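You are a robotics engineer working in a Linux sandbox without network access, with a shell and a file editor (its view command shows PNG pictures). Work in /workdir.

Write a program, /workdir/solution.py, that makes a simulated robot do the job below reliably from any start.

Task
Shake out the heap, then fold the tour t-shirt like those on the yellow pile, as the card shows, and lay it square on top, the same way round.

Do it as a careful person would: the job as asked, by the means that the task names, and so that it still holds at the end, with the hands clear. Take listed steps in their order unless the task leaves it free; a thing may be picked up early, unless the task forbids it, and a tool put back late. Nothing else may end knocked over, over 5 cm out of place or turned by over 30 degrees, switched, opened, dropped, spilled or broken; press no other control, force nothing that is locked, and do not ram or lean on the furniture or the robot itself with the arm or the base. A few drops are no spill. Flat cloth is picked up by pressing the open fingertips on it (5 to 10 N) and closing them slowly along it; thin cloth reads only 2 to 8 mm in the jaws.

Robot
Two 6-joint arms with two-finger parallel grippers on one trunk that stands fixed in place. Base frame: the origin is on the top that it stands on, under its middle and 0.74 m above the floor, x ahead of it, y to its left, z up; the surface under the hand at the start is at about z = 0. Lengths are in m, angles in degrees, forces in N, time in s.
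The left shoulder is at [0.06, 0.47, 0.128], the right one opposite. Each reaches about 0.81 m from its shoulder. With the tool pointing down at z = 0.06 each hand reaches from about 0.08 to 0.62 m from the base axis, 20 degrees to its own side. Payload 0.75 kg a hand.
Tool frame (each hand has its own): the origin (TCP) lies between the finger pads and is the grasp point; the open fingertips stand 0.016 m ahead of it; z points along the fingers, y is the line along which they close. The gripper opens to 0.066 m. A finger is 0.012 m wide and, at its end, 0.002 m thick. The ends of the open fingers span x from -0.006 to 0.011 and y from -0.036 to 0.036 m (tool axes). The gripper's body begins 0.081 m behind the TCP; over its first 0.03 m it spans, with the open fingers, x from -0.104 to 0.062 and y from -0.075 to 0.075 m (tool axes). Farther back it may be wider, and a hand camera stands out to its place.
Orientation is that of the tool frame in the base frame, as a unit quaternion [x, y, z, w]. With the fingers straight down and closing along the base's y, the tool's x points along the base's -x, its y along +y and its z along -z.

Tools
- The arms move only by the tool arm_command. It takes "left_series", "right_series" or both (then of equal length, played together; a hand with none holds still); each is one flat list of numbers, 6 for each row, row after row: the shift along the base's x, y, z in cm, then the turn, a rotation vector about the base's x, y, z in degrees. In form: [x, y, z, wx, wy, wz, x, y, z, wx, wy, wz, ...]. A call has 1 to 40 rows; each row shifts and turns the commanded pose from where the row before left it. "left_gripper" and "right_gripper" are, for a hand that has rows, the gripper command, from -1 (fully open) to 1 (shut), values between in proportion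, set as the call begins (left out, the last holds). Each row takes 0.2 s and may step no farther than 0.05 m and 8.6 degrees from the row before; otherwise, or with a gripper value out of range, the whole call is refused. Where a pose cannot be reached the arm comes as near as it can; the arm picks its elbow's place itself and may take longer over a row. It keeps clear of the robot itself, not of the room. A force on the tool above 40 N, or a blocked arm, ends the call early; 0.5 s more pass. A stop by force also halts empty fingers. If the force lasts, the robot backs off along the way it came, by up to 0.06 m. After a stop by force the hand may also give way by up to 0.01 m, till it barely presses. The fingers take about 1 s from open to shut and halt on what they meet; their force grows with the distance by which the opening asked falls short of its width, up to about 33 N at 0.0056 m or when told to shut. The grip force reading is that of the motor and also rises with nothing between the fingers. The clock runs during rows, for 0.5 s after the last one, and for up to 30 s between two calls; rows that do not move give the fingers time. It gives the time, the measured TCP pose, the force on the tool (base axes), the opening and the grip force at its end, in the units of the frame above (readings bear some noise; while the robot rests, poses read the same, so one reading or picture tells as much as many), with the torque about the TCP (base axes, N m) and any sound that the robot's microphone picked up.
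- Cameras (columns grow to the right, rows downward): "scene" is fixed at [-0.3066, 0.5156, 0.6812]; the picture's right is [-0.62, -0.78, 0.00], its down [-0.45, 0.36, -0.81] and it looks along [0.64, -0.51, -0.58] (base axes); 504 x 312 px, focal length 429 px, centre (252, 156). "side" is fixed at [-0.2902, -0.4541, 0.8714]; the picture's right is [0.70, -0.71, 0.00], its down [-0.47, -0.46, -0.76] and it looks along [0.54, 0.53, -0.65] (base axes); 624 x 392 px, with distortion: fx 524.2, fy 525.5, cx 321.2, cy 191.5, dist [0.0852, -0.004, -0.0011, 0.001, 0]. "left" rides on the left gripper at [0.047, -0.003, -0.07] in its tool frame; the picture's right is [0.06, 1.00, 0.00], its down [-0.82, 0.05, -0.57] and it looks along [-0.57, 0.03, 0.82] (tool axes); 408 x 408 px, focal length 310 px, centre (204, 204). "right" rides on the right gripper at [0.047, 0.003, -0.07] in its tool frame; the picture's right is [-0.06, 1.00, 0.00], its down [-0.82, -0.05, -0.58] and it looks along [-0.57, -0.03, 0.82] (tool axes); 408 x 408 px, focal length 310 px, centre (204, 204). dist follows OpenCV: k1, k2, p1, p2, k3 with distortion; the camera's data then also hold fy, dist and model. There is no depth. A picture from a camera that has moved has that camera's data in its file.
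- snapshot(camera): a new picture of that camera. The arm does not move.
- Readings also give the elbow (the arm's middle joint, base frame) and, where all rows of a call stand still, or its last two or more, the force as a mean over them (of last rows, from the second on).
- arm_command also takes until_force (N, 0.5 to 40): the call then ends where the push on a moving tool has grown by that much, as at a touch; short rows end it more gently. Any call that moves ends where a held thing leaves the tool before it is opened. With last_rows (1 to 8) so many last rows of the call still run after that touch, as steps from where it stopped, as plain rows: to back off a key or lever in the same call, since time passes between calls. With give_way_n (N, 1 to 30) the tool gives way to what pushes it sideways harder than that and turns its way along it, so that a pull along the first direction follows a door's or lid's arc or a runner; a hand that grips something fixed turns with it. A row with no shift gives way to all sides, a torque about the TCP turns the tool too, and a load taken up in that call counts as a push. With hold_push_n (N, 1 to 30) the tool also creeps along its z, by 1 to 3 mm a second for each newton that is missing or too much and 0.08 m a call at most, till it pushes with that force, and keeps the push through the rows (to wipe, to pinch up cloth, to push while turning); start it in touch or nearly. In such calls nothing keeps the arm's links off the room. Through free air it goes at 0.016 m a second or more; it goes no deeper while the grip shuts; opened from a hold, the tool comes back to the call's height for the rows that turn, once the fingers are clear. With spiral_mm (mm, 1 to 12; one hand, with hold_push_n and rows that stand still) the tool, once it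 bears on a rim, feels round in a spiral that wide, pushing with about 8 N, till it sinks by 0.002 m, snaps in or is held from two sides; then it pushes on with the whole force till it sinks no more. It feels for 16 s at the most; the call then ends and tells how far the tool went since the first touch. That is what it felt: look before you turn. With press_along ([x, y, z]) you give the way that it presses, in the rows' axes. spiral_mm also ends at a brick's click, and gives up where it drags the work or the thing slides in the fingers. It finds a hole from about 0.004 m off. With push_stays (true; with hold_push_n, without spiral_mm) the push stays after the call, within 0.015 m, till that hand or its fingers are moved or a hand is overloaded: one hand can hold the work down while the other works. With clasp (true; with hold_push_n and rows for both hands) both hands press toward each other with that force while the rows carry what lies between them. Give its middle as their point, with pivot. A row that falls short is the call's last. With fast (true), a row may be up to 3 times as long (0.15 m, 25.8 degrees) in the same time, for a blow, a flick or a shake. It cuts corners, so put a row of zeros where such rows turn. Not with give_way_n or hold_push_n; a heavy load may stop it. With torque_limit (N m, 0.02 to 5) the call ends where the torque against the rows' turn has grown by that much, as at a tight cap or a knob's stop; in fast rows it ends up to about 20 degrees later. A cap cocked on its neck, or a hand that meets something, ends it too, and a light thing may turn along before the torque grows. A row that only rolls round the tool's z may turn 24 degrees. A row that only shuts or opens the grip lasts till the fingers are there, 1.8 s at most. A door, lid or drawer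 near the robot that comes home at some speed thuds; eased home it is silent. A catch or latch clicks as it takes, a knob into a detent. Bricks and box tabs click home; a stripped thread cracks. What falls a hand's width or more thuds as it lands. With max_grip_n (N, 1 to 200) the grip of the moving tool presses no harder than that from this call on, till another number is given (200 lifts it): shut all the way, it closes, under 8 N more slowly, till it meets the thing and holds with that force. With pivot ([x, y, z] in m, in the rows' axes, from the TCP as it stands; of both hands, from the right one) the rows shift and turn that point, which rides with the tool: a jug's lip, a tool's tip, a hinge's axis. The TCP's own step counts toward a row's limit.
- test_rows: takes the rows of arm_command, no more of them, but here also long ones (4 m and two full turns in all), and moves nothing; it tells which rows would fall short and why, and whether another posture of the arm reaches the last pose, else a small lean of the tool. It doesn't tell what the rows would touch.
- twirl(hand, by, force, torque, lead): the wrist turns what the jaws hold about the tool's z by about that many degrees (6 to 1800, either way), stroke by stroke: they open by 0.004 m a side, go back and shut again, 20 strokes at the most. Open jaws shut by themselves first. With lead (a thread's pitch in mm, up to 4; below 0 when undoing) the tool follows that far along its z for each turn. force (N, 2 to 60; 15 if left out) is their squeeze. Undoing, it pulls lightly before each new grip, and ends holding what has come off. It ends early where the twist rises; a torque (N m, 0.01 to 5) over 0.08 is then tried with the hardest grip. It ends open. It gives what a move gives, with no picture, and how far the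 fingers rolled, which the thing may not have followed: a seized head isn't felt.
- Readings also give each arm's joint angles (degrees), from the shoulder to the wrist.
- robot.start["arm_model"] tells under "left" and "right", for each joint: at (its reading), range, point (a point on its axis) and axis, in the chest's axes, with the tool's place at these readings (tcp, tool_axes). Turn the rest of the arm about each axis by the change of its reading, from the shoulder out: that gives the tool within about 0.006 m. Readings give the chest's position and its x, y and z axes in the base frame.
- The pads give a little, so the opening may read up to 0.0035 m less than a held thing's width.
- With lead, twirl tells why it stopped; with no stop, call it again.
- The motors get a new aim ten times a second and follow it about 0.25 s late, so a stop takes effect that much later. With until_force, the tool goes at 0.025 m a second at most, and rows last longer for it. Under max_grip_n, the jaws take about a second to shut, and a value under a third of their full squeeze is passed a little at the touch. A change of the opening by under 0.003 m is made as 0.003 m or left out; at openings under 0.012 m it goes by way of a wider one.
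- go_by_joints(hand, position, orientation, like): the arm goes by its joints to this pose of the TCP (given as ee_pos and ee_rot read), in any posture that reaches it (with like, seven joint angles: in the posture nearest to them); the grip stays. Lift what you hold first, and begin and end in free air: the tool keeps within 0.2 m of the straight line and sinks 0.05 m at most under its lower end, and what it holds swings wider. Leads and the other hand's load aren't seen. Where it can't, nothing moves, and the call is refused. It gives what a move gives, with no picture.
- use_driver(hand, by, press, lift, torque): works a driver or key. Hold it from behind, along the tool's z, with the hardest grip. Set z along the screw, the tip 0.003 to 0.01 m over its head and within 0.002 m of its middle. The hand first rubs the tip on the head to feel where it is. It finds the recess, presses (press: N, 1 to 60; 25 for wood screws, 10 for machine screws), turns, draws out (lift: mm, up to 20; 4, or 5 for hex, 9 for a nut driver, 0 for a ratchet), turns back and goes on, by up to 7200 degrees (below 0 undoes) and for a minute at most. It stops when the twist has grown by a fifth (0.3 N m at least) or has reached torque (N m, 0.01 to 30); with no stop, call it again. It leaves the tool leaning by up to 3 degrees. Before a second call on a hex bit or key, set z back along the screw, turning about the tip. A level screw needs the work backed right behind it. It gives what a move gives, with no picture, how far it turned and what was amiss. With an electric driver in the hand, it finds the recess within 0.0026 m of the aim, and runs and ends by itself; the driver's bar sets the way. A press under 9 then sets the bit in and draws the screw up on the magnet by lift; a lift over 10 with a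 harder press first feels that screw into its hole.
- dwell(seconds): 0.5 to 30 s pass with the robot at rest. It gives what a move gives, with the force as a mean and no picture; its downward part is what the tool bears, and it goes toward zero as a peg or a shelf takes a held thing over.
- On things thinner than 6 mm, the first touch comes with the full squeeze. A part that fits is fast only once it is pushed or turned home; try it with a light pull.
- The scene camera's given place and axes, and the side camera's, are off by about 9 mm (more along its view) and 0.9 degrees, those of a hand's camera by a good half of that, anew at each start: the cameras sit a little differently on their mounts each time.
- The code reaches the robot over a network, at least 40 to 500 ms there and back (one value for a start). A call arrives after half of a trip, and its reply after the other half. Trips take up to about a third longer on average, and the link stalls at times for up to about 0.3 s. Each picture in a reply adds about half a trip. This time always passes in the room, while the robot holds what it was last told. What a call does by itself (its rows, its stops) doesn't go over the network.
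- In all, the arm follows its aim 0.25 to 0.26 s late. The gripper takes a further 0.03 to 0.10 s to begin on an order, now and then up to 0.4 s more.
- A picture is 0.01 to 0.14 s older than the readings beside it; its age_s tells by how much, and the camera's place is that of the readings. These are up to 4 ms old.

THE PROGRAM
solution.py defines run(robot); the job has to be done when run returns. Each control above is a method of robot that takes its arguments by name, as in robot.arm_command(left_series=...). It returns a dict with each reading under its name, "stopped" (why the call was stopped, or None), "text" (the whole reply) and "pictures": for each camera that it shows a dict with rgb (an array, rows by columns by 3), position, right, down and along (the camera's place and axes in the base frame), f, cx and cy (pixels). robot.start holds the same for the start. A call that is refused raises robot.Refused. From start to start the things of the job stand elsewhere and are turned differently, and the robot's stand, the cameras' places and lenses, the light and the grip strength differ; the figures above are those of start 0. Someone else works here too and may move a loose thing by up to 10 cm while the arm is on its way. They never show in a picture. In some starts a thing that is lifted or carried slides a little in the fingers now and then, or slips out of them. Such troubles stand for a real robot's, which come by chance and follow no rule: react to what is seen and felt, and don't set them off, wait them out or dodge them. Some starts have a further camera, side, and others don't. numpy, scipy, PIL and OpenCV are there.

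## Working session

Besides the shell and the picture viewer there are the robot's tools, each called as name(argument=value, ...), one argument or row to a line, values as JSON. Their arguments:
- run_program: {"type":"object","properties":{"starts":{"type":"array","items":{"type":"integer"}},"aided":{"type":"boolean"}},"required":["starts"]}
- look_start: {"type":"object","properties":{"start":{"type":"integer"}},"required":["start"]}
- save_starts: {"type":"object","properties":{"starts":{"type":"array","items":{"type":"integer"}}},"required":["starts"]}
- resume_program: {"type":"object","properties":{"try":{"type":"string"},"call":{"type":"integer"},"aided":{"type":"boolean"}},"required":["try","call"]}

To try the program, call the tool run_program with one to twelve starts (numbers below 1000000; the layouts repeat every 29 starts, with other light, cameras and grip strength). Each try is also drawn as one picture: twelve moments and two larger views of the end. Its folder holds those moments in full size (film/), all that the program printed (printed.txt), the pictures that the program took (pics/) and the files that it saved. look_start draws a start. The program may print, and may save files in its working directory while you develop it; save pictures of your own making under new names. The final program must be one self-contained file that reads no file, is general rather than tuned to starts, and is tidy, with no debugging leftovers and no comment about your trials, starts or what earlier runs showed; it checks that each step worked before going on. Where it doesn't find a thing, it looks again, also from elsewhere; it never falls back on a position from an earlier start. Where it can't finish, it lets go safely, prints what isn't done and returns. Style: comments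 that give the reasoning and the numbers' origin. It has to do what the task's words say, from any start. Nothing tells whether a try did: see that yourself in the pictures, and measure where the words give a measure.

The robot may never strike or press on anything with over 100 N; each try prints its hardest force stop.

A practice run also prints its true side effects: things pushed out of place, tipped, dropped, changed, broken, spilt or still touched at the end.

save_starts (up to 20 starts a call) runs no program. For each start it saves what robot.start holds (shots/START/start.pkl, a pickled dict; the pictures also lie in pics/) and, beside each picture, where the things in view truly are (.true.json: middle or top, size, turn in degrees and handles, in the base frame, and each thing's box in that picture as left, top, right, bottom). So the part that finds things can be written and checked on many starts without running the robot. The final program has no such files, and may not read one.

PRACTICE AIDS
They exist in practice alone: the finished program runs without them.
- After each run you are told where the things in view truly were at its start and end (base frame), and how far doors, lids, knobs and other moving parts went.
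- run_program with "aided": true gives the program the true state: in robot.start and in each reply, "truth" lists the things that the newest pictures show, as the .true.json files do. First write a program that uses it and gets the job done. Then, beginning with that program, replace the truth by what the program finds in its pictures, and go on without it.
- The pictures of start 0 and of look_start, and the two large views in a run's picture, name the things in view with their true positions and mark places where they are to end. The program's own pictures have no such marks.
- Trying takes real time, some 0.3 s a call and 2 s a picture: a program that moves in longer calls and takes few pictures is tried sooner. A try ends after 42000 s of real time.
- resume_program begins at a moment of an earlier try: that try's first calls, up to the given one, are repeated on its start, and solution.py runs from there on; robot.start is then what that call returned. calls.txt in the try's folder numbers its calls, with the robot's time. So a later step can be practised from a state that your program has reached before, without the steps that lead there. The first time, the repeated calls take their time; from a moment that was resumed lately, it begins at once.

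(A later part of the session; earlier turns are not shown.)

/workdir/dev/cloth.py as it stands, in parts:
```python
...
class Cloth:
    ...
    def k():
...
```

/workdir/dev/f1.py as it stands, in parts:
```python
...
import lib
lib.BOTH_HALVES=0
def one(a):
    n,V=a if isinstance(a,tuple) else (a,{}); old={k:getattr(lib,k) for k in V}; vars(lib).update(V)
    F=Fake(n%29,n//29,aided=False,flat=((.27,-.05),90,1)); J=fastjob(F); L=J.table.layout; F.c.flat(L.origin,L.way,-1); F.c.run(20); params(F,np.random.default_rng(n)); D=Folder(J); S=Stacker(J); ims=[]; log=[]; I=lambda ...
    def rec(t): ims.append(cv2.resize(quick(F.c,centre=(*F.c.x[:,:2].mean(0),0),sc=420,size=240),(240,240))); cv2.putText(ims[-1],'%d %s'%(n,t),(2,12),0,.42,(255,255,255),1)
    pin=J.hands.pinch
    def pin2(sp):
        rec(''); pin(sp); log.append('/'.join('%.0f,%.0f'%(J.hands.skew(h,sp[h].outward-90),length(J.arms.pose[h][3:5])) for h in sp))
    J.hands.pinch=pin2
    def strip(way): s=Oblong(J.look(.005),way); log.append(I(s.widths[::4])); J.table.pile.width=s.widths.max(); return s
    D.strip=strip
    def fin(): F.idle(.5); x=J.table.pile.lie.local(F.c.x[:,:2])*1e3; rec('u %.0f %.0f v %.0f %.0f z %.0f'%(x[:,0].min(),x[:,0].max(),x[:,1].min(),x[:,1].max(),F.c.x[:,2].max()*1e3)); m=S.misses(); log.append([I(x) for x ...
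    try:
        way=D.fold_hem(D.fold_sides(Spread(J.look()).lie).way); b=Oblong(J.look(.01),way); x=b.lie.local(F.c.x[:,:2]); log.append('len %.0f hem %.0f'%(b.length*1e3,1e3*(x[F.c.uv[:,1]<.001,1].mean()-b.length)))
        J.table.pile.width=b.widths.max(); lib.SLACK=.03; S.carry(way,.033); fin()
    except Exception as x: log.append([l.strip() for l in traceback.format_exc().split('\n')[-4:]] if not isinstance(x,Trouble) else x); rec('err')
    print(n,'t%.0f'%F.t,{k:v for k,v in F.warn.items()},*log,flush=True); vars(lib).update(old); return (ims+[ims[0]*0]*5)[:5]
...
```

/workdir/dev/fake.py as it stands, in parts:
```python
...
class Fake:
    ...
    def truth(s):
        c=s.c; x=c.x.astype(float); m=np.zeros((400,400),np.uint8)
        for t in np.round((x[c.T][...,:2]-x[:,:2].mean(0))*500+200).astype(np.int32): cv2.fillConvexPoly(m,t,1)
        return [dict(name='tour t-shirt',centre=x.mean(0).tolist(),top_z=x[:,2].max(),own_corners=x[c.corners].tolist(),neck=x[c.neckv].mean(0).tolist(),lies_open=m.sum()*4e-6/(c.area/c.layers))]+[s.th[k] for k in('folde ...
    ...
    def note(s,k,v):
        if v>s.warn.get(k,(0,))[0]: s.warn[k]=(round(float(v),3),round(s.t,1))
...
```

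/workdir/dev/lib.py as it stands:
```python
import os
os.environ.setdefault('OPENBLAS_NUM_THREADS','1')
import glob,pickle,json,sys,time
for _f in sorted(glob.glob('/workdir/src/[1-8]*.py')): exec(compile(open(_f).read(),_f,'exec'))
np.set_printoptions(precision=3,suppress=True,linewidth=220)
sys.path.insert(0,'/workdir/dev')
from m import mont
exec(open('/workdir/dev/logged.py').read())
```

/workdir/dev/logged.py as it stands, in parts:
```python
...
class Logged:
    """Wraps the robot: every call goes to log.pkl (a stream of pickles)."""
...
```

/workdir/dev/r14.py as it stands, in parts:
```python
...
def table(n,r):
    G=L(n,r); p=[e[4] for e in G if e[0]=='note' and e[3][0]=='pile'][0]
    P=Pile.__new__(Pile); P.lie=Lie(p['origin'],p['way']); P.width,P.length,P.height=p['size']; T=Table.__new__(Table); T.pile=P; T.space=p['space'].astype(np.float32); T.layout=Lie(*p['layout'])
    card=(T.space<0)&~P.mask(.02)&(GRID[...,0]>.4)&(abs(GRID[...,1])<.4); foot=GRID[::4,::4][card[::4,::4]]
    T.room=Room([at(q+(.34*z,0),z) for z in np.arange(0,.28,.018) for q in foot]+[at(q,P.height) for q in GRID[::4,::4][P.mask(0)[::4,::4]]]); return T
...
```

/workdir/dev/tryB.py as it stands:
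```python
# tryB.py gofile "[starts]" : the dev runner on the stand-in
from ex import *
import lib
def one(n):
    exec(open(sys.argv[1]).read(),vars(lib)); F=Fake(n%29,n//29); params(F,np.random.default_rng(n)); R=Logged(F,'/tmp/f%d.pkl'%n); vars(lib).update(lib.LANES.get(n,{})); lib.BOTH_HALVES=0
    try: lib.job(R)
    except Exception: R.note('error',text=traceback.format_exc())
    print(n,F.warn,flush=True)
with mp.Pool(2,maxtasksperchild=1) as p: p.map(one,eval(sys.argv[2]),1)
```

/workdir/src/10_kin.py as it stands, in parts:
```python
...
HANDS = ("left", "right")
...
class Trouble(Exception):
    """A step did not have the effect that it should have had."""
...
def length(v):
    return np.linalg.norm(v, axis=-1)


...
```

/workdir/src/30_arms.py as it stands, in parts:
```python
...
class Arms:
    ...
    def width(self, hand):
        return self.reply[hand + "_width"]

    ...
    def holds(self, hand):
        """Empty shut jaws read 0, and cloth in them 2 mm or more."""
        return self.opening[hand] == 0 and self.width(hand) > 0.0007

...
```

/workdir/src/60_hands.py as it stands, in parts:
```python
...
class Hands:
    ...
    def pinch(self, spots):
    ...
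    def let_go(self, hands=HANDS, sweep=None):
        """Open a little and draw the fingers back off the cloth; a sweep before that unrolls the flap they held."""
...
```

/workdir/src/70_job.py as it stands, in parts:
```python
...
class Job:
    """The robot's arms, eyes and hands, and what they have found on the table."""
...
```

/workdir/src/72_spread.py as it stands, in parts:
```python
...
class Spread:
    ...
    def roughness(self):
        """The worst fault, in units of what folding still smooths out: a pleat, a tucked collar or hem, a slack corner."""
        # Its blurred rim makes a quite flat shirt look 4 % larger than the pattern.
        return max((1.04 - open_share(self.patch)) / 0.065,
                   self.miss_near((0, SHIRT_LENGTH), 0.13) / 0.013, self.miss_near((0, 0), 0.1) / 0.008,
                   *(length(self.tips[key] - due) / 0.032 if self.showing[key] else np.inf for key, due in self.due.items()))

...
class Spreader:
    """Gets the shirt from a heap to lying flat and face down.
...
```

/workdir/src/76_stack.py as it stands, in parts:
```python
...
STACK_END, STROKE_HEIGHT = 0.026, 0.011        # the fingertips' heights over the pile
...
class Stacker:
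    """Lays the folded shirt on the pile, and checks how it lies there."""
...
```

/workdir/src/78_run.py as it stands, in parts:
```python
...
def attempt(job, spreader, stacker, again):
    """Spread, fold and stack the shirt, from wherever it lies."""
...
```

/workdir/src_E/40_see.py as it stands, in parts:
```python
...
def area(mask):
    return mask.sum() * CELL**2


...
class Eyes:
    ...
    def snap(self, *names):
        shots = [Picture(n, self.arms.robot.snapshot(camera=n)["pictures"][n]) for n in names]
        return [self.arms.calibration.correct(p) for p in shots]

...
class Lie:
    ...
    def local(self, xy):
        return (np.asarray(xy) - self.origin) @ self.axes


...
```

```bash
cd /workdir; cat src/10_kin.py src/20_cam.py
```

```text
import itertools

import cv2
import numpy as np
from scipy.spatial import cKDTree
from scipy.spatial.transform import Rotation

HANDS = ("left", "right")
OTHER = {"left": "right", "right": "left"}
UP = np.array([0.0, 0.0, 1.0])


class Trouble(Exception):
    """A step did not have the effect that it should have had."""


class Missed(Trouble):
    """A pinch did not take what it was meant to; the shirt still lies as it lay."""


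def retried(step, choices=range(3)):
    """Run a step with one choice after the other, as long as its pinch misses."""
    for choice in choices[:-1]:
        try:
            return step(choice)
        except Missed:
            continue
    return step(choices[-1])


# ---------------------------------------------------------------- geometry

def rx(deg):
    c, s = np.cos(np.radians(deg)), np.sin(np.radians(deg))
    return np.array([[1, 0, 0], [0, c, -s], [0, s, c]])


def ry(deg):
    c, s = np.cos(np.radians(deg)), np.sin(np.radians(deg))
    return np.array([[c, 0, s], [0, 1, 0], [-s, 0, c]])


def rz(deg):
    c, s = np.cos(np.radians(deg)), np.sin(np.radians(deg))
    return np.array([[c, -s, 0], [s, c, 0], [0, 0, 1]])


def turn(vector):
    """Rotation matrix of a rotation vector in degrees."""
    return cv2.Rodrigues(np.radians(np.asarray(vector, float)))[0]


def turn_vector(matrix):
    return Rotation.from_matrix(matrix).as_rotvec(degrees=True)


def unit(v):
    v = np.asarray(v, float)
    return v / np.maximum(np.linalg.norm(v, axis=-1, keepdims=True), 1e-12)


def length(v):
    return np.linalg.norm(v, axis=-1)


def heading(v):
    return np.degrees(np.arctan2(v[1], v[0]))


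def toward(deg):
    return rz(deg)[:2, 0]


def wrap(deg):
    return (deg + 180) % 360 - 180


def at(xy, z):
    return np.array([xy[0], xy[1], z], float)


# -------------------------------------------------------------- kinematics
# Link lengths, the upper arm's crank angle and the joint ranges are those of
# robot.start["arm_model"], less its third joint, which is locked. The elbow folds
# to 153 degrees only, and the wrist's pitch is cut by the 5 degrees that it may be off.

SHOULDER = {"left": np.array([0.06, 0.47, 0.128]), "right": np.array([0.06, -0.47, 0.128])}
UPPER_ARM, FOREARM, HAND, CRANK = 0.3059, 0.300, 0.1997, 11.25
JOINT_LOW = np.array([-175.0, -104, 2, -175, -105, -175])
JOINT_HIGH = np.array([175.0, 70, 153, 175, 121, 175])
SENSE = {"left": np.array([-1, 1, 1, -1, 1, -1]), "right": np.ones(6)}      # of the joints' readings
FLANGE = np.array([[0.0, 0, 1], [0, 1, 0], [-1, 0, 0]])
TIP = 0.016          # the fingertips stand this far ahead of the TCP
FULL_OPENING = 0.066


def links(hand, q):
    """Elbow, wrist, TCP and tool axes at the joint angles q (right-handed on both arms)."""
    fore = rz(q[0]) @ ry(q[1] + q[2] - 90)
    elbow = SHOULDER[hand] + rz(q[0]) @ ry(q[1] + CRANK)[:, 2] * UPPER_ARM
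    wrist = elbow + fore[:, 0] * FOREARM
    axes = fore @ rx(q[3]) @ ry(q[4]) @ rx(q[5]) @ FLANGE
    return elbow, wrist, wrist + axes[:, 2] * HAND, axes


def joints(hand, pos, axes):
    """Joint angles for a pose, elbow up and wrist bent forward; beyond reach, the arm is straight."""
    w = pos - axes[:, 2] * HAND - SHOULDER[hand]
    d = np.clip(length(w), 0.05, UPPER_ARM + FOREARM - 1e-6)
    raised = np.arccos((UPPER_ARM**2 + d * d - FOREARM**2) / (2 * UPPER_ARM * d))
    shoulder = np.degrees(np.arctan2(length(w[:2]), w[2]) - raised) - CRANK
    elbow = np.degrees(np.arccos((d * d - UPPER_ARM**2 - FOREARM**2) / (2 * UPPER_ARM * FOREARM))) + CRANK
    m = (rz(heading(w)) @ ry(shoulder + elbow - 90)).T @ axes @ FLANGE.T
    wrist = [np.arctan2(m[1, 0], -m[2, 0]), np.arccos(np.clip(m[0, 0], -1, 1)), np.arctan2(m[0, 1], m[0, 2])]
    return np.array([heading(w), shoulder, elbow, *np.degrees(wrist)])


# A pose is [x, y, z, out, side, roll]: the TCP, how far the fingers lean from straight down
# (away from the shoulder, and to the left of that) and their roll; at roll 0 they close across
# the arm's own upright plane. Straight lines between such poses never wind the wrist up.

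DOWN = ry(90) @ FLANGE
WRIST_REACH = UPPER_ARM + FOREARM - 0.018     # a quite straight elbow follows badly
WRIST_NEAR = 0.216      # with the elbow folded to 3 degrees from its stop


def place(point, out=0.0, side=0.0, roll=0.0):
    return np.r_[point, out, side, roll].astype(float)


def bearing(hand, point):
    return heading(np.asarray(point)[:2] - SHOULDER[hand][:2])


def axes_of(hand, pose):
    return rz(bearing(hand, pose)) @ turn((pose[4], -pose[3], 0)) @ DOWN @ rz(pose[5])


def pose_of(hand, pos, axes):
    local = rz(-bearing(hand, pos)) @ axes
    lean = unit(np.cross(-UP, local[:, 2])) * np.degrees(np.arccos(np.clip(-local[2, 2], -1, 1)))
    return place(pos, -lean[1], lean[0], heading((DOWN.T @ turn(-lean) @ local)[:, 0]))


def beyond(hand, pose, count=6):
    """How far a pose is out of reach in metres; a degree past the range of the first joints counts 1 mm."""
    axes = axes_of(hand, pose)
    q = joints(hand, pose[:3], axes)
    past = np.maximum(JOINT_LOW + 3 - q, q - JOINT_HIGH + 3)[:count].max()
    return max(length(pose[:3] - axes[:, 2] * HAND - SHOULDER[hand]) - WRIST_REACH, past / 1000, 0)


def cramped(hand, pose):
    """Whether the fingers point out so far that the wrist is too near the shoulder, or nearly straight."""
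    axes, outward = axes_of(hand, pose), pose[:3] - SHOULDER[hand]
    wrist, q = outward - axes[:, 2] * HAND, joints(hand, pose[:3], axes)
    return length(wrist) < WRIST_NEAR or wrist[:2] @ unit(outward[:2]) < 0.055 or q[4] * np.cos(np.radians(q[3])) < 18


def eased(hand, pose):
    """The pose, leaning as much out or in as its place calls for, rolled within range, or else drawn in."""
    pose = np.array(pose, float)
    while beyond(hand, pose, 5) > 0 and not cramped(hand, pose):
        pose[3] += 1
    while cramped(hand, pose) and pose[3] > -50:
        pose[3] -= 1
    rolled = pose[5] + wrap(joints(hand, pose[:3], axes_of(hand, pose))[5] - pose[5])
    pose[5] += np.clip(rolled, -170, 170) - rolled
    for _ in range(25):
        if beyond(hand, pose, 5) == 0:
            break
        pose[:3] -= 0.004 * unit(pose[:3] - axes_of(hand, pose)[:, 2] * HAND - SHOULDER[hand])
    return pose
# ----------------------------------------------------------------- cameras

# The hand cameras' nominal place and axes (right, down, along) in the tool frame.
MOUNT = {hand: (np.array([0.047, -0.003 * s, -0.070]), rz(-3.46 * s) @ ry(-35.07) @ rz(90))
         for hand, s in (("left", 1), ("right", -1))}

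# Maps of the table top: rows run toward -x, columns toward -y, over all that the hands reach.
CELL = 0.002
MAP_CORNER = np.array([0.76, 0.70])
MAP_SHAPE = (440, 640)


def map_xy(cells):
    """Table coordinates of map cells given as (column, row)."""
    return MAP_CORNER - CELL * np.asarray(cells, float)[..., ::-1]


def map_cell(xy):
    return ((MAP_CORNER - np.asarray(xy, float)[..., :2]) / CELL)[..., ::-1]


class Picture:
    """A picture without lens distortion, with the pose of its camera as given and as corrected."""

    def __init__(self, name, data, opening=FULL_OPENING):
        self.name, self.opening = name, opening
        # Pixel centres lie at whole numbers here, so the given centre moves by half a pixel.
        self.lens = np.array([[data["f"], 0, data["cx"] - 0.5],
                              [0, data.get("fy", data["f"]), data["cy"] - 0.5], [0, 0, 1]])
        self.rgb = np.ascontiguousarray(data["rgb"], dtype=np.uint8)
        if data.get("dist") is not None:
            self.rgb = cv2.undistort(self.rgb, self.lens, np.asarray(data["dist"], float))
        u, _, vt = np.linalg.svd(np.column_stack([data["right"], data["down"], data["along"]]))
        self.given = np.asarray(data["position"], float), u @ vt
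        self.pos, self.axes = self.given

    def project(self, points):
        p = (np.asarray(points) - self.pos) @ self.axes @ self.lens.T
        return p[..., :2] / np.maximum(p[..., 2:], 1e-4)

    def rays(self, pixels):
        p = (np.asarray(pixels, float) - self.lens[:2, 2]) / np.diag(self.lens)[:2]
        return p @ self.axes[:, :2].T + self.axes[:, 2]

    def on_plane(self, pixels, point=(0, 0, 0), normal=UP):
        d = self.rays(pixels)
        return self.pos + d * ((point - self.pos) @ normal / (d @ normal))[..., None]

    def onto(self, image, origin, column_step, row_step, shape):
        """The image as it falls on a plane in the room; nothing from behind the camera."""
        h = self.lens @ self.axes.T @ np.column_stack([column_step, row_step, origin - self.pos])
        out = cv2.warpPerspective(image, h, shape[::-1], flags=cv2.INTER_LINEAR | cv2.WARP_INVERSE_MAP)
        out[h[2, 0] * np.arange(shape[1]) + h[2, 1] * np.arange(shape[0])[:, None] + h[2, 2] < 0.02] = 0
        return out

    def on_map(self, image, z=0.0):
        return self.onto(image, at(MAP_CORNER, z), (0, -CELL, 0), (-CELL, 0, 0), MAP_SHAPE)


def blur(image, sigma):
    return cv2.GaussianBlur(np.asarray(image, np.float32), (0, 0), sigma)


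def disc(radius):
    return cv2.getStructuringElement(cv2.MORPH_ELLIPSE, (2 * radius + 1, 2 * radius + 1))


def grow(mask, radius):
    return cv2.dilate(mask.astype(np.uint8), disc(radius)) > 0


def shrink(mask, radius):
    return cv2.erode(mask.astype(np.uint8), disc(radius)) > 0


def grain(picture):
    """The wood's grain as a map of even contrast, and where bare wood is seen."""
    top = picture.on_map(picture.rgb).astype(np.float32) + 1
    soft = blur(top, 1)
    saturation = 1 - soft[..., 2] / soft[..., 0]
    # Robot, card and floor are grey; of the rest, the wood is the least saturated large part.
    wood = (saturation > 0.25) & (soft[..., 0] > 50)
    if wood.any():
        wood &= abs(saturation - np.percentile(saturation[wood], 35)) < 0.1
    wood = shrink(wood, 3).astype(np.float32)
    shade = np.log(top[..., 1] + top[..., 2] + top[..., 0]) * wood
    band = (blur(shade, 0.9) / (blur(wood, 0.9) + 1e-3) - blur(shade, 4) / (blur(wood, 4) + 1e-3)) * wood
    return band / np.sqrt(cv2.blur(band * band, (27, 27)) + 1e-5), wood


def grain_matches(first, second, search, most=40, half=24):
    """Table points in two grain maps that show the same patch of wood, search cells apart at most."""
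    shared = cv2.blur(first[1] * second[1], (2 * half, 2 * half))
    edge = half + search
    spots = np.argwhere(shared[edge:-edge:half, edge:-edge:half] > 0.75) * half + edge
    found = []
    for r, c in spots[np.linspace(0, len(spots) - 1, min(most, len(spots))).astype(int)]:
        score = cv2.matchTemplate(second[0][r - edge:r + edge, c - edge:c + edge],
                                  first[0][r - half:r + half, c - half:c + half], cv2.TM_CCOEFF_NORMED)
        i, j = np.unravel_index(score.argmax(), score.shape)
        if score[i, j] > 0.5 and 0 < min(i, j) and max(i, j) < 2 * search:
            peak = [0.5 * (s[0] - s[2]) / (s[0] - 2 * s[1] + s[2] - 1e-9)
                    for s in (score[i, j - 1:j + 2], score[i - 1:i + 2, j])]
            found.append([at(map_xy((c, r)), 0), at(map_xy(np.array([c + j, r + i]) - search + peak), 0)])
    return np.array(found).reshape(-1, 2, 3)


def table_point_slopes(picture, pixels):
    """Table points under pixels, and their change with the camera's shift (m) and turn (degrees)."""
    points = picture.on_plane(pixels)
    arm = points - picture.pos
    moved = np.concatenate([np.broadcast_to(np.eye(3), (len(arm), 3, 3)),
                            np.radians(np.cross(np.eye(3), arm[:, None]))], axis=1)
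    slopes = moved[..., :2] - moved[..., 2:] * (arm[:, None, :2] / arm[:, None, 2:])
    return points[:, :2], slopes.transpose(0, 2, 1)


def fingertip_pixels(pictures):
    """For each open finger, the innermost column and the topmost row of its dark outline."""
    red = np.median([p.rgb[..., 0] for p in pictures], axis=0).astype(np.float32)
    # Open fingers come in from both sides at mid height and leave the middle free.
    level = (np.median(red[100:180, 140:270]) + np.median(red[190:230, np.r_[15:45, 363:393]])) / 2
    parts = cv2.connectedComponents((cv2.resize(red, None, fx=4, fy=4) < level).astype(np.uint8))[1]
    found = []
    for sign, column in ((1, 30), (-1, 378)):
        v, u = (np.array(np.nonzero(parts == parts[4 * 205, 4 * column])) + 0.5) / 4 - 0.5
        found += [sign * np.sort(sign * u)[-20:].mean(), np.sort(v)[:20].mean()]
    return np.array(found)


class Calibration:
    """What is off in the arms' readings and the cameras' mounts, found from the wood's grain.

    All cameras see the same table top, so all their maps of it have to agree. The
    unknowns of an arm are its joints' zeros, a shift of the whole arm and its
    camera's mount; those of a fixed camera are its shift and turn. Their spreads (degrees
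    and metres) follow the tolerances in the robot's description.
    """
    ARM_SPREAD = np.r_[0.4, 0.25, 0.25, 2.5, 1.5, 1.5, [0.0015] * 3, [0.005] * 3, [0.4] * 3]
    FIXED_SPREAD = np.r_[[0.007] * 3, [0.7] * 3]
    PLAY = np.r_[[0.0005] * 3, [0.1] * 3]     # what is left over in any one hand picture

    def __init__(self, names):
        self.errors = {n: np.zeros(len(self.ARM_SPREAD) if n in HANDS else 6) for n in names}

    def true_tool(self, hand, pos, axes, e=None):
        """Where the tool truly is when it reads pos and axes."""
        e = self.errors[hand] if e is None else e
        q = joints(hand, pos, axes)
        true_pos, true_axes = links(hand, q + e[:6])[2:]
        return pos + true_pos - links(hand, q)[2] + e[6:9], true_axes

    def reading_for(self, hand, pos, axes):
        """What the tool has to read in order to be truly at pos and axes."""
        read_pos, read_axes = pos, axes
        for _ in range(2):
            got_pos, got_axes = self.true_tool(hand, read_pos, read_axes)
            read_pos, read_axes = read_pos + pos - got_pos, axes @ got_axes.T @ read_axes
        return read_pos, read_axes

    def mount(self, hand, e=None):
        e = self.errors[hand] if e is None else e
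        return MOUNT[hand][0] + e[9:12], turn(e[12:]) @ MOUNT[hand][1]

    def camera(self, picture, e=None):
        e = self.errors[picture.name] if e is None else e
        pos, axes = picture.given
        if picture.name not in HANDS:
            return pos + e[:3], turn(e[3:]) @ axes
        tool = axes @ MOUNT[picture.name][1].T
        pos, tool = self.true_tool(picture.name, pos - tool @ MOUNT[picture.name][0], tool, e)
        offset, axes = self.mount(picture.name, e)
        return pos + tool @ offset, tool @ axes

    def correct(self, picture):
        picture.pos, picture.axes = self.camera(picture)
        return picture

    def tip_pixels(self, picture, e):
        """What fingertip_pixels should give: the two corners of each finger's 12 mm wide end."""
        offset, axes = self.mount(picture.name, e)
        corners = np.array([[x, y * FULL_OPENING / 2, TIP] for y in (-1, 1) for x in (-0.004, 0.008)])
        p = (corners - offset) @ axes @ picture.lens.T
        return p[[0, 1, 2, 3], [0, 1, 0, 1]] / p[:, 2]

    def fit(self, pictures):
        """Adjust all unknowns to the pictures; returns the number of matches and their median miss."""
        tips = {h: fingertip_pixels([p for p in pictures if p.name == h]) for h in HANDS}
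        play = np.zeros((len(pictures), 6))
        # 6 degrees seen from 0.4 m are 21 cells; once roughly fitted, a short search is safer.
        for search in (22, 6):
            maps = [grain(p) for p in pictures]
            pairs = []
            for i, first in enumerate(pictures):
                for j, second in enumerate(pictures[:i]):
                    m = grain_matches(maps[i], maps[j], search)
                    if len(m) > 2:
                        pairs.append((i, first.project(m[:, 0]), j, second.project(m[:, 1])))
            if not pairs:
                return 0, np.inf
            for tolerance in np.geomspace(search * CELL / 2, 0.001, 5):
                misses = self.improve(pictures, pairs, tips, play, tolerance)
        return len(misses), float(np.median(misses))

    def improve(self, pictures, pairs, tips, play, tolerance):
        """One Gauss-Newton step, in which matches that miss by more than the tolerance count little."""
        names, n = list(self.errors), 6 * len(pictures)
        ends = n + np.cumsum([len(self.errors[k]) for k in names])
        part = {k: slice(end - len(self.errors[k]), end) for k, end in zip(names, ends)}
        spread = np.concatenate([self.PLAY * (1 if p.name in HANDS else 0.01) for p in pictures]
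                                + [self.ARM_SPREAD if k in HANDS else self.FIXED_SPREAD for k in names])
        chain = np.eye(n, len(spread)) * spread    # camera poses by unknowns, in units of their spread
        for i, p in enumerate(pictures):
            pos, axes = self.camera(p)
            moved = [self.camera(p, self.errors[p.name] + d) for d in np.diag(0.1 * spread[part[p.name]])]
            chain[6 * i:6 * i + 6, part[p.name]] = 10 * np.hstack(
                [[m[0] - pos for m in moved], turn_vector([m[1] @ axes.T for m in moved])]).T
        normal, pull, misses = np.zeros((n, n)), np.zeros(n), []
        for i, first, j, second in pairs:
            (a, da), (b, db) = table_point_slopes(pictures[i], first), table_point_slopes(pictures[j], second)
            misses += list(length(a - b))
            weight = 1 / np.hypot(tolerance, length(a - b))
            slopes = (np.concatenate([da, -db], axis=2) * weight[:, None, None]).reshape(-1, 12)
            index = np.r_[6 * i:6 * i + 6, 6 * j:6 * j + 6]
            normal[np.ix_(index, index)] += slopes.T @ slopes
            pull[index] += slopes.T @ ((a - b) * weight[:, None]).ravel()
        state = np.concatenate([play.ravel()] + [self.errors[k] for k in names]) / spread
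        normal, pull = chain.T @ normal @ chain + np.eye(len(state)), chain.T @ pull + state
        for hand in HANDS:
            p, e = next(p for p in pictures if p.name == hand), self.errors[hand]
            now = self.tip_pixels(p, e)
            slopes = 10 * np.array([self.tip_pixels(p, e + d) - now for d in np.diag(0.1 * self.ARM_SPREAD)]).T
            if abs(now - tips[hand]).max() < 60:    # farther off than any mount: not the fingers
                normal[part[hand], part[hand]] += slopes.T @ slopes / 4
                pull[part[hand]] += slopes.T @ (now - tips[hand]) / 4
        state = (state - np.linalg.solve(normal, pull)) * spread
        play[:] = state[:n].reshape(-1, 6)
        self.errors = {k: state[part[k]] for k in names}
        for p, rest in zip(pictures, play):
            pos, axes = self.camera(p)
            p.pos, p.axes = pos + rest[:3], turn(rest[3:]) @ axes
        return misses
```

```bash
cd /workdir/dev; cat > goF.py <<'EOF'
A_={'STAY':0.0}; B_={'SIDE_TILT':.04}
LANES={58:{},59:B_,60:A_,61:{**A_,**B_},62:{},64:B_,66:{},69:B_,73:A_,75:{**A_,**B_},77:{},82:B_}
def mm(x): return (np.asarray(x)*1e3).round().astype(int).tolist()
def after(cls,name,fn,before=None):
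    f=getattr(cls,name)
    def w(s,*a,**k):
        if before: before(s,*a)
        r=f(s,*a,**k)
        if fn: fn(s,r,*a)
        return r
    setattr(cls,name,w)
def watch(J,R):
    """notes and extra pictures"""
    H,A,E=J.hands,J.arms,J.eyes; pinch,let_go=H.pinch,H.let_go; J.stage='spread'; J.why=0; tr=lambda:R.truth.get('tour t-shirt')
    def stage(n): return lambda *a:setattr(J,'stage',n if isinstance(n,str) else n(*a))
    def pinch2(spots):
        if J.why: R.note('say',J.why); J.why=0
        R.note('spots',spots={h:vars(s) for h,s in spots.items()})
        try: pinch(spots)
        finally: R.note('pinch',w={h:A.width(h) for h in spots},pose=dict(A.pose))
        if J.stage in('hem','stack','mend'): E.snap(*spots)
    def let_go2(hs=HANDS,sweep=None):
        if any(A.holds(h) for h in HANDS):
            R.note('release',w={h:A.width(h) for h in HANDS},pose=dict(A.pose))
            if J.stage in('hem','stack','mend'): E.snap(*HANDS,*E.fixed)
        let_go(hs,sweep)
    H.pinch,H.let_go=pinch2,let_go2
    def looked(s,r,*a):
        if J.fresh:
            if J.stage!='spread': E.snap(*E.fixed)
            R.note('look',J.stage,truth=tr())
    after(Job,'overview',looked,lambda s,*a:setattr(J,'fresh',J.last_look[0] is not A.reply))
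    after(Job,'look_past_right_hand',lambda *a:R.note('look','keep',truth=tr()))
    after(Calibration,'fit',lambda s,r,*a:setattr(J,'fit',r))
    def surveyed(*a):
        p=J.table.pile; R.note('cal',fit=J.fit,errors=A.calibration.errors,wood=E.wood)
        R.note('pile',origin=p.lie.origin,way=p.lie.way,size=(p.width,p.length,p.height),label=p.label,layout=(J.table.layout.origin,J.table.layout.way),truth=dict(R.truth),space=J.table.space.astype(np.float16))
    after(Job,'survey',surveyed)
    after(Job,'print_near',lambda s,r,*a:R.note('label',label=r[1],n=len(r[0])))
    after(Job,'check_pile',lambda s,r:R.note('say','pile%d'%r))
    after(Spread,'__init__',lambda s,*a:R.note('spread',matched=s.matched,rec=s.recognised,up=s.face_up,lie=(s.lie.origin,s.lie.way),area=area(s.patch.mask),showing=s.showing,flat=s.roughness()<1,rough=s.roughness()))
    after(Oblong,'__init__',lambda s,*a:(R.note('lie',lie=(s.lie.origin,s.lie.way),size=s.length,widths=s.widths),R.note('say','O%d%s'%(s.length*1e3,mm(s.widths[::4])))))
    for k in('by_a_side','by_a_sleeve','by_a_tip','take_back'): after(Spreader,k,None,lambda *a,k=k:setattr(J,'why',k[5:]))
    after(Spreader,'trail',lambda s,r,*a:(R.note('look','trail',truth=tr(),held=s.laid[0]),R.note('say','%d'%(1e3*length(r.inner-s.laid[0])))))
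    after(Folder,'fold_side',stage(lambda s,r,g,side:'side%d'%side))
    after(Folder,'strip',stage('hem'))
    after(Folder,'collar_found',lambda s,r,st,g:(R.note('look','drag',truth=tr(),pose=dict(A.pose),collar=r,guess=g.origin),R.note('say','c%s'%mm(g.local(r)))))
    after(Stacker,'lift',None,stage('stack'))
    after(Spreader,'lay_by_ends',None,lambda s:R.note('say','ENDS'))
    cs=cuff_step
    def cs2(*a): r=cs(*a); R.note('say','s%d'%(r*1e3)); return r
    globals()['cuff_step']=cs2
    after(Arms,'in_reach',lambda s,r,*a:r or R.note('say','nr'))
    J.hung=0
    def hung(*a):
        if J.hung: J.hung=0; E.snap(*E.fixed); R.note('look','hang',truth=tr(),pose=dict(A.pose),w={h:A.width(h) for h in HANDS})
    after(Stacker,'lay',None,lambda *a:setattr(J,'hung',1)); after(Hands,'check',hung)
    f=Stacker.misses; sm=Stacker.smooth
    def measured(s,tag):
        r=None
        try: r=f(s); R.note('say','off%s th%d out%s'%(mm(r[0]),r[1]*1e3,mm(r[2])))
        except Trouble as x: R.note('say','M '+str(x))
        E.snap(*E.fixed); R.note('look',tag,truth=tr(),all=dict(R.truth)); t=tr()
        if t: R.note('say','top%d'%(1e3*(t['top_z']-J.table.pile.height)))
        return r
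    def smooth(s):
        measured(s,'laid'); sm(s); measured(s,'end')
        global STROKE_HEIGHT
        old=STROKE_HEIGHT; STROKE_HEIGHT=.003; sm(s); measured(s,'end2'); STROKE_HEIGHT=old
        raise Trouble('again')
    Stacker.smooth=smooth
WIDTH_SLACK,SIZE_SLACK,MOST_SECONDS=.022,.03,900
def job(R):
    J=Job(R); watch(J,R); S,K=Spreader(J),Stacker(J)
    for n in range(8):
        try: attempt(J,S,K,n>0); R.note('say','DONE'); return
        except TimeoutError as x: R.note('say','END '+str(x)); return
        except (Trouble,R.Refused,ValueError,IndexError) as x:
            import traceback
            R.note('trouble',text=str(x),tb=traceback.format_exc()); J.stage='spread'
def run(robot):
    import traceback
    cv2.setNumThreads(1)
    R=Logged(robot); R.until=time.time()+200*60; V=LANES.get(int(os.getcwd().split('start')[-1].split('_')[0]),{}); globals().update(V); R.note('variant',V=V)
    try: job(R)
    except Exception: R.note('error',text=traceback.format_exc())
EOF
sed -i 's/lib.SLACK=.03/lib.SIZE_SLACK=.03/; s/S.carry(way,.033); fin()/S.carry(way,.033); S.smooth(); fin()/' f1.py
sed -i 's/lib.BOTH_HALVES=0$/lib.BOTH_HALVES=0; lib.MOST_SECONDS=500/' tryB.py; cat ex.py; time python3 f1.py "[0,1,2,3,4,6,8,11]"
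```

```text
"""Experiment helpers on the stand-in."""
from fake import *
from cloth import quick
import traceback,multiprocessing as mp
Calibration.fit=lambda s,P:(0,0)
def flatness(c):
    """rms and max miss of the sheet from its best rigid flat place; face (+1 print up)"""
    x=c.x.astype(float); best=None
    for up in (1,-1):
        u=c.uv*[up,1]; w=np.ones(c.N)
        for _ in range(8):
            mu,mx=np.average(u,0,w),np.average(x[:,:2],0,w); H=((u-mu)*w[:,None]).T@(x[:,:2]-mx); a=np.degrees(np.arctan2(H[0,1]-H[1,0],H[0,0]+H[1,1]))
            L=Lie(mx-rz(a)[:2,:2]@mu,a+90); d=length(L.place(u)-x[:,:2]); w=1/(1+(d/.01)**2)
        if best is None or w.sum()>best[0]: best=(w.sum(),(d>.015).mean(),d.max(),up,L)
    return best[1:]
def shot(F,txt,size=230):
    im=quick(F.c,centre=(.27,.15,0),sc=size*1.35,size=size); cv2.putText(im,txt,(2,12),0,.42,(255,255,255),1); return im
def fastjob(F,cls=None):
    """A job with the table known without a survey."""
    J=(cls or Job)(F); J.eyes.wood={k:np.log((122*F.cast[k][1]+6)/(80*F.cast[k][2]+6)) for k in F.cast}
    p=Pile.__new__(Pile); p.lie=Lie(F.pile[0],F.pile[1]+90); p.width,p.length,p.height=.205,.23,.04; p.label=at(p.lie.place((0,-.032)),.04)
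    T=Top.__new__(Top); T.yellow=np.zeros(MAP_SHAPE,bool); x,y=GRID[...,0],GRID[...,1]; q=(GRID-F.card[0])@rz(F.card[1])[:2,:2]
    T.seen=(x>-.08)&(x<.72)&(y<.55)&(length(GRID)>.047)&(length(GRID-[.06,.47])>.1)&~((abs(q[...,0])<.21)&(q[...,1]>-.0965))
    J.table=Table(p,T); J.arms.room=J.table.room; return J
def pool(fn,args,cols,size=230,out='a'):
    def show(r): mont([i for o in r for i in o],'/workdir/view/%s.jpg'%out,cols,size)
    with mp.Pool(2,maxtasksperchild=4) as p: r=p.map(fn,args,1)
    show(r); return r
import copy
def freeze(F,J):
    c=F.c; memo={id(c):c,id(F.st):F.st,id(F.woodtex):F.woodtex,id(J.table):J.table,id(J.arms.room):J.arms.room,id(F.start):F.start}
    return copy.deepcopy((F,J),memo),c.x.copy(),c.V.np.copy(),c.BOX.np.copy(),c.PR.np.copy()
def thaw(S):
    (F,J),x,v,b,p=S; (F,J),*_=freeze(F,J); F.c.x[:]=x; F.c.V.np[:]=v; F.c.BOX.np[:]=b; F.c.PR.np[:]=p; F.c.nb=0; return F,J
def params(F,rng):
    F.c.PR.np[:5]=9.81*rng.uniform(.012,.018)**3,rng.uniform(.35,.7),rng.uniform(.35,.8),np.exp(rng.uniform(np.log(.4),np.log(5))),rng.uniform(.015,.06)
OUT={'H':-45,'S':13}
def key(lie,kind,side,inset):
    uv=(HEM if kind=='H' else SLEEVE)-toward(OUT[kind])*inset; d=toward(OUT[kind])*[side,1]
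    return lie.place(uv*[side,1]),heading(lie.axes@d)
def es(fn,x0,sig,gens,pop,reps,tag):
    """fn((x,seed)) -> cost"""
    rng=np.random.default_rng(1); x=np.array(x0,float); s=np.array(sig,float); s0=s.copy()
    with mp.Pool(2) as p:
        for g in range(gens):
            Z=rng.normal(size=(pop//2,len(x))); Z=np.vstack([Z,-Z,0*Z[:1]]); X=x+Z*s
            C=np.reshape(p.map(fn,[(y,g*reps+r) for y in X for r in range(reps)],reps),(len(X),reps)).mean(1); k=np.argsort(C)[:pop//3]; w=np.log(len(k)+.5)-np.log(np.arange(1,len(k)+1)); w/=w.sum()
            x=x+(w@Z[k])*s; s=np.maximum(s*np.sqrt(.8+.2*(w@Z[k]**2)),.25*s0)
            print(g,'mean %.3f med %.3f best %.3f'%(C[-1],np.median(C),C.min()),x.round(3).tolist(),flush=True)
0 t78 {} 0,12/0,0 0,0/-15,0 [142, 157, 170] 0,12/0,18 len 245 hem -8 -30,18/0,32 [[2, -10], 19, [18, 0, 6, 34]]
1 t76 {} 0,0/0,0 0,0/0,6 [141, 151, 164] 0,12/0,18 len 231 hem -15 -30,18/10,22 [[4, 21], 16, [20, -2, 14, 21]]
2 t76 {} -0,0/0,0 0,0/0,0 [138, 146, 154] -10,12/0,12 len 236 hem -42 -30,18/10,22 [[25, 25], 36, [17, -8, 35, 26]]
3 t76 {} 0,0/-0,0 0,0/0,0 [136, 142, 154] 0,12/0,18 len 232 hem -15 -30,18/10,22 [[13, 16], 28, [17, -6, 14, 15]]
4 t78 {} 0,6/-0,0 0,0/0,0 [136, 146, 160] -10,12/0,18 len 231 hem -9 -20,27/20,22 [[6, 27], 14, [12, -2, 20, 28]]
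6 t77 {} 0,6/-0,0 0,0/-30,12 [145, 156, 167] 10,12/-0,18 len 236 hem -31 -20,27/30,27 [[19, 19], 18, [8, -3, 19, 24]]
8 t78 {} 0,0/0,0 0,0/0,12 [143, 152, 158] 20,7/0,24 len 234 hem -42 -30,18/10,32 [[6, 13], 22, [26, -4, 16, 11]]
11 t78 {} 0,6/-0,0 0,0/-30,12 [145, 149, 154] 20,12/0,18 len 368 hem -58 -30,18/20,32 [[16, 28], 26, [6, -5, 6, 24]]
real	1m36.633s
user	2m51.360s
sys	0m0.987s
```

View /workdir/view/a.jpg

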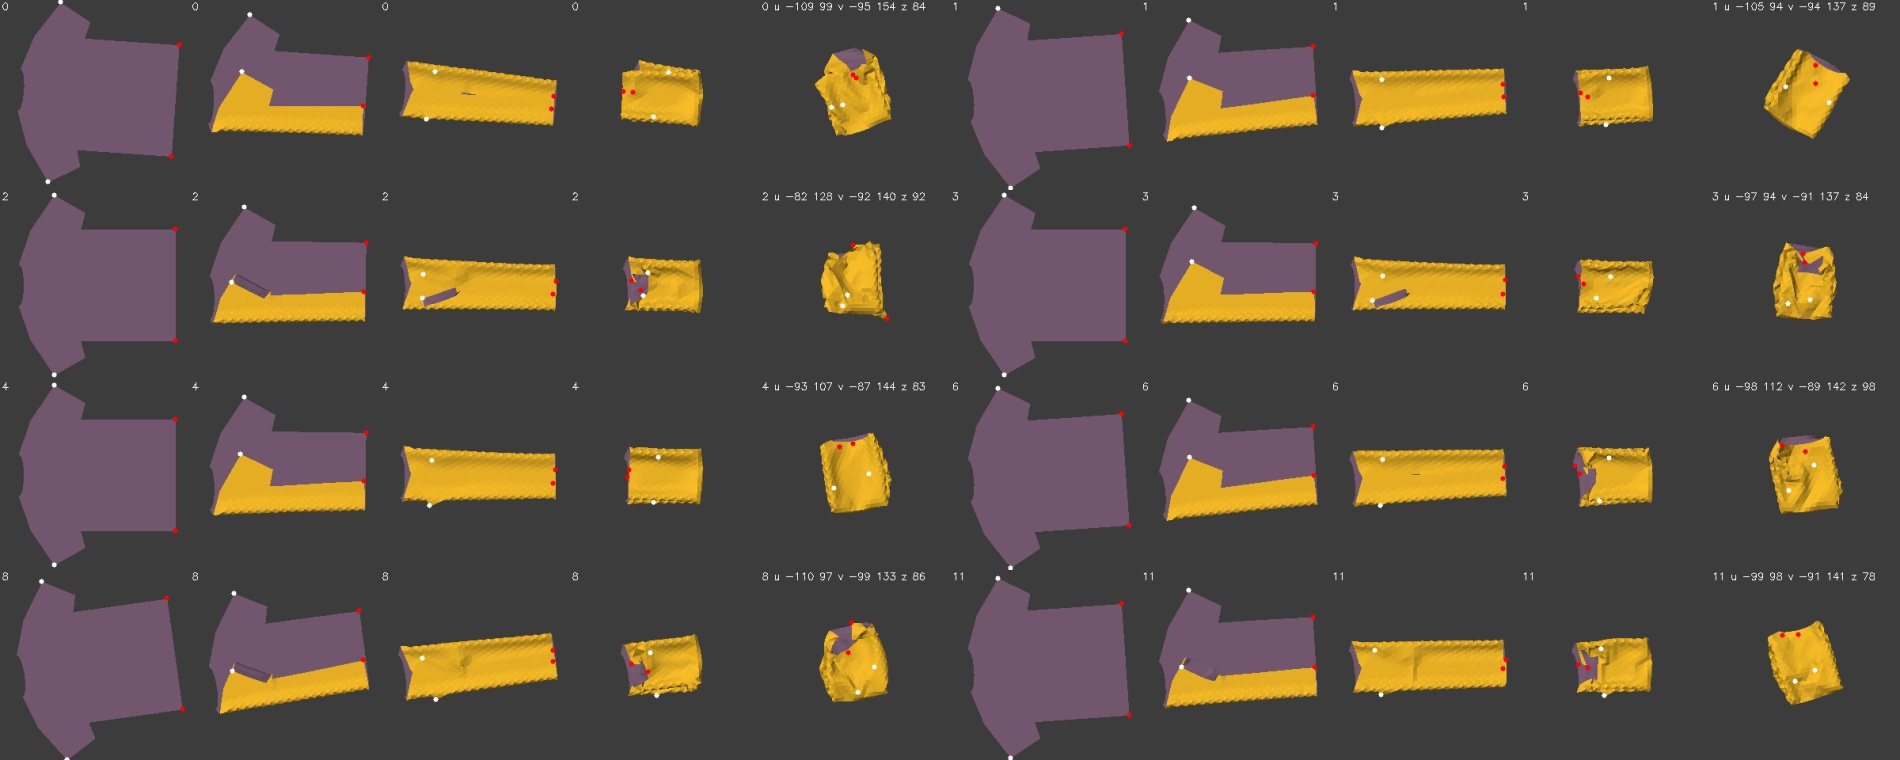

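```bash
cd /workdir/dev; sed -i 's/^Calibration.fit=lambda s,P:(0,0)/Calibration.fit=lambda s,P:(999,0)/' ex.py; sed -i 's/lib.MOST_SECONDS=500/lib.MOST_SECONDS=500; lib.WIDTH_SLACK=.06; lib.SIZE_SLACK=.06/' tryB.py; time python3 tryB.py goF.py "[58,59,60,61,62,64]"; python3 rl.py f "[58,59,60,61,62,64]"
```

```text
59 {'overstretch': (0.017, 172.5)}
58 {'overstretch': (0.007, 396.6)}
61 {'overstretch': (0.023, 414.4)}
60 {'overstretch': (0.016, 361.8)}
62 {'overstretch': (0.023, 446.9)}
Still running in the background as job /tmp/bash_jobs.1000/dc79aceb1db8 (pid 6329).
```

```bash
cat /tmp/bash_jobs.1000/dc79aceb1db8/stdout | tail -6 | cut -c1-1900
```

```text
== 58 wall 3 min sim 507: cal(999,0.00) L[ 0.17] m0.21 22:P[l2.0] 312 36:P[l2.0] 497 47:P[r2.0] ENDS L[keep 0.57] s-158 67:P[l2.0] 480 79:P[r2.0] ENDS L[keep 0.65] s-202 98:P[l2.0] 394 112:P[l2.0] 426 126:P[l2.0] 411 138:P[r2.0] ENDS L[keep 0.56] s-194 157:P[l2.0] 503 169:P[r2.0] ENDS L[keep 0.50] s148 186:P[l2.0] L[ 0.78] m0.49^ sleeve 206:P[l2.0] 487 218:P[r2.0] ENDS L[keep 0.54] s259 235:P[l2.0] L[ 0.75] m0.59 sleeve 254:P[l2.0] 502 267:P[r2.0] ENDS L[keep 0.58] s170 284:P[l2.0] L[ 0.86] m0.87^ sleeve 304:P[l2.0] 494 316:P[r2.0] ENDS L[keep 0.65] s142 334:P[l2.0] L[ 0.89] m0.87^ side 354:P[l2.0 r2.0] L[ 0.90] m0.83 side 374:P[l2.0 r2.0] L[ 0.90] m0.83 side 394:P[l2.0 r2.0] L[ 0.94] m0.83 side 413:P[l2.0 r2.0] L[ 0.94] m1.09^r1.7 side 434:P[l2.0 r2.0] L[ 0.95] m0.82r2.9 side 454:P[l2.0 r2.0] L[ 0.93] m0.79 side 474:P[l2.0 r2.0] L[ 0.89] m0.84 side 493:P[l2.0 r2.0] L[ 0.89] m0.86 END the time that was set for the job is up
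== 59 wall 3 min sim 500: cal(999,0.00) L[ 0.17] m0.18 22:P[l2.0] 252 36:P[l2.0] 380 50:P[l2.0] 434 63:P[l2.0] 520 74:P[r2.0] ENDS L[keep 0.61] s-132 93:P[l2.0] 441 107:P[l2.0] 429 121:P[l2.0] 452 132:P[r2.0] ENDS L[keep 0.65] s180 150:P[l2.0] L[ 0.98] m1.41^r1.1 side 170:P[l2.0 r2.0] L[ 0.96] m1.36r1.5 side 189:P[l2.0 r2.0] L[ 0.96] m1.35r1.4 side 209:P[l2.0 r2.0] L[ 0.97] m1.36r1.4 side 229:P[l2.0 r2.0] L[ 0.98] m1.45^r1.0 side 249:P[l2.0 r2.0] L[ 0.98] m1.41r1.0 m1.41r1.0 269:P[l2.0 r2.0] L[side- 0.67] m0.82 m0.82 282:P[l2.0 r2.0] L[side1 0.38] O455[131, 146, 162] 297:P[l2.0 r2.0] c[8, -32] L[hem 0.21] O231[162, 164, 166] pile1 319:P[l2.0 r2.0] off[24, 22] th31 out[-4, -6, 7, 23] L[laid 0.23] top43 off[24, 22] th31 out[-4, -6, 7, 23] L[end 0.23] top43 off[24, 22] th32 out[-4, -6, 7, 23] L[end2 0.23] top43 T(again) pile0 back 366:P[l2.0] 325 381:P[l2.0] 480 395:P[l2.0] 459 408:P[l2.0] 459 419:P[r2.0] ENDS L[keep 0.50] s-73 439:P[l2.0] 526 451:P[r2.0] ENDS L[keep 0.53] s136 468:P[l2.0] L[ 0.62] m0.61 side 487:P[l2.0 r2.0] L[ 0.65] m0.64 END the time that was set for the job is up
== 60 wall 3 min sim 512: cal(999,0.00) L[ 0.19] m0.21 22:P[l2.0] 260 36:P[l2.0] 480 50:P[l2.0] 528 61:P[r2.0] ENDS L[keep 0.65] s-144 80:P[l2.0] 449 94:P[l2.0] 464 108:P[l2.0] 408 119:P[r2.0] ENDS L[keep 0.46] s53 138:P[l2.0] 482 151:P[l2.0] 455 165:P[l2.0] 457 176:P[r2.0] ENDS L[keep 0.48] s-67 195:P[l2.0] 273 209:P[l2.0] 423 222:P[l2.0] 427 234:P[r2.0] ENDS L[keep 0.49] s-152 252:P[l2.0] 444 266:P[l2.0] 425 280:P[l2.0] 511 291:P[r2.0] ENDS L[keep 0.56] s178 308:P[l2.0] L[ 0.79] m0.71^ sleeve 329:P[l2.0] 477 341:P[r2.0] ENDS L[keep 0.57] s128 359:P[l2.0] L[ 0.90] m0.92^ side 379:P[l2.0 r2.0] L[ 0.90] m0.76r2.8 side 399:P[l2.0 r2.0] L[ 0.90] m0.75r2.9 side 418:P[l2.0 r2.0] L[ 0.90] m0.77 side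 438:P[l2.0 r2.0] L[ 0.88] m0.76^r2.6 side 458:P[l2.0 r2.0] L[ 0.89] m0.83^r2.8 side 478:P[l2.0 r2.0] L[ 0.88] m0.65 side 498:P[l2.0 r2.0] L[ 0.88] m0.67 END the time that was set for the job is up
== 61 wall 3 min sim 504: cal(999,0.00) L[ 0.25] m0.27 22:P[l2.0] 244 36:P[l2.0] 510 48:P[r2.0] ENDS L[keep 0.53] s170 65:P[l2.0] L[ 0.78] m0.68^ sleeve 86:P[l2.0] 497 98:P[r2.0] ENDS L[keep 0.65] s195 115:P[l2.0] L[ 0.89] m0.92^ sleeve 135:P[l2.0] 491 147:P[r2.0] ENDS L[keep 0.57] s265 164:P[l2.0] L[ 0.84] m0.94^ sleeve 185:P[l2.0] 516 197:P[r2.0] ENDS L[keep 0.66] s219 214:P[l2.0] L[ 0.83] m0.83 sleeve 234:P[l2.0] 504 246:P[r2.0] ENDS L[keep 0.70] s241 264:P[l2.0] L[ 0.97] m1.37r1.4 side 284:P[l2.0 r2.0] L[ 0.97] m1.29r1.3 side 304:P[l2.0 r2.0] L[ 0.97] m1.28r1.3 side 323:P[l2.0 r2.0] L[ 0.94] m1.23^ side 342:P[l2.0 r2.0] L[ 0.94] m1.25r2.6 sleeve 362:P[l2.0] 500 374:P[r2.0] ENDS L[keep 0.60] s188 392:P[l2.0] L[ 0.90] m0.96^ side 411:P[l2.0 r2.0] L[ 0.95] m1.10r1.8 side 431:P[l2.0 r2.0] L[ 0.96] m1.15r1.4 side 451:P[l2.0 r2.0] L[ 0.96] m1.15r1.4 side 471:P[l2.0 r2.0] L[ 0.97] m1.39^r1.5 side 490:P[l2.0 r2.0] L[ 0.97] m1.21r1.5 END the time that was set for the job is up
== 62 wall 2 min sim 517: cal(999,0.00) L[ 0.22] m0.22 22:P[l2.0] 156 35:P[l2.0] 453 49:P[l2.0] 499 60:P[r2.0] ENDS L[keep 0.57] s-63 79:P[l2.0] 449 93:P[l2.0] 437 106:P[l2.0] 533 118:P[r2.0] ENDS L[keep 0.65] s158 135:P[l2.0] L[ 0.96] m1.27^r1.3 side 155:P[l2.0 r2.0] L[ 0.97] m1.33r1.5 side 175:P[l2.0 r2.0] L[ 0.97] m1.34r1.5 side 195:P[l2.0 r2.0] L[ 0.97] m1.37r1.5 side 215:P[l2.0 r2.0] L[ 0.96] m1.40^r1.6 side 235:P[l2.0 r2.0] L[ 0.96] m1.35r1.3 side 255:P[l2.0 r2.0] L[ 0.97] m1.36r1.5 side 274:P[l2.0 r2.0] L[ 0.97] m1.35r1.5 side 294:P[l2.0 r2.0] L[ 0.96] m1.41^r1.7 sleeve 315:P[l2.0] 528 327:P[r2.0] ENDS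 L[keep 0.58] s152 344:P[l2.0] L[ 0.87] m0.78^ side 364:P[l2.0 r2.0] L[ 0.91] m0.94r2.1 side 384:P[l2.0 r2.0] L[ 0.93] m1.03r1.7 side 404:P[l2.0 r2.0] L[ 0.95] m1.23r1.5 side 424:P[l2.0 r2.0] L[ 0.95] m1.24r1.5 side 444:P[l2.0 r2.0] L[ 0.96] m1.39^r2.2 side 464:P[l2.0 r2.0] L[ 0.97] m1.36r1.7 side 484:P[l2.0 r2.0] L[ 0.97] m1.40r1.5 side 503:P[l2.0 r2.0] L[ 0.97] m1.40r1.4 END the time that was set for the job is up
== 64 wall 3 min sim 502: cal(999,0.00) L[ 0.22] m0.28 22:P[l2.0] 179 35:P[l2.0] 340 49:P[l2.0] 467 62:P[l2.0] 427 74:P[r2.0] ENDS L[keep 0.40] s114 91:P[l2.0] L[ 0.66] m0.50^ sleeve 111:P[l2.0] 491 123:P[r2.0] ENDS L[keep 0.54] s0 142:P[l2.0] 410 156:P[l2.0] 398 169:P[l2.0] 374 L[ 0.55] m0.61 sleeve 187:P[l2.0] 504 199:P[r2.0] ENDS L[keep 0.58] s168 216:P[l2.0] L[ 0.88] m0.97 sleeve 236:P[l2.0] 481 248:P[r2.0] ENDS L[keep 0.60] s-180 266:P[l2.0] 484 278:P[r2.0] ENDS L[keep 0.53] s-53 297:P[l2.0] 446 311:P[l2.0] 491 322:P[r2.0] ENDS L[keep 0.36] s-67 341:P[l2.0] 386 355:P[l2.0] 424 368:P[l2.0] 435 380:P[r2.0] ENDS L[keep 0.54] s-184 399:P[l2.0] 481 411:P[r2.0] ENDS L[keep 0.64] s-249 429:P[l2.0] 480 441:P[r2.0] ENDS L[keep 0.51] s-130 459:P[l2.0] 478 471:P[r2.0] ENDS L[keep 0.64] s241 488:P[l2.0] L[ 0.93] m1.04r1.8 END the time that was set for the job is up
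```

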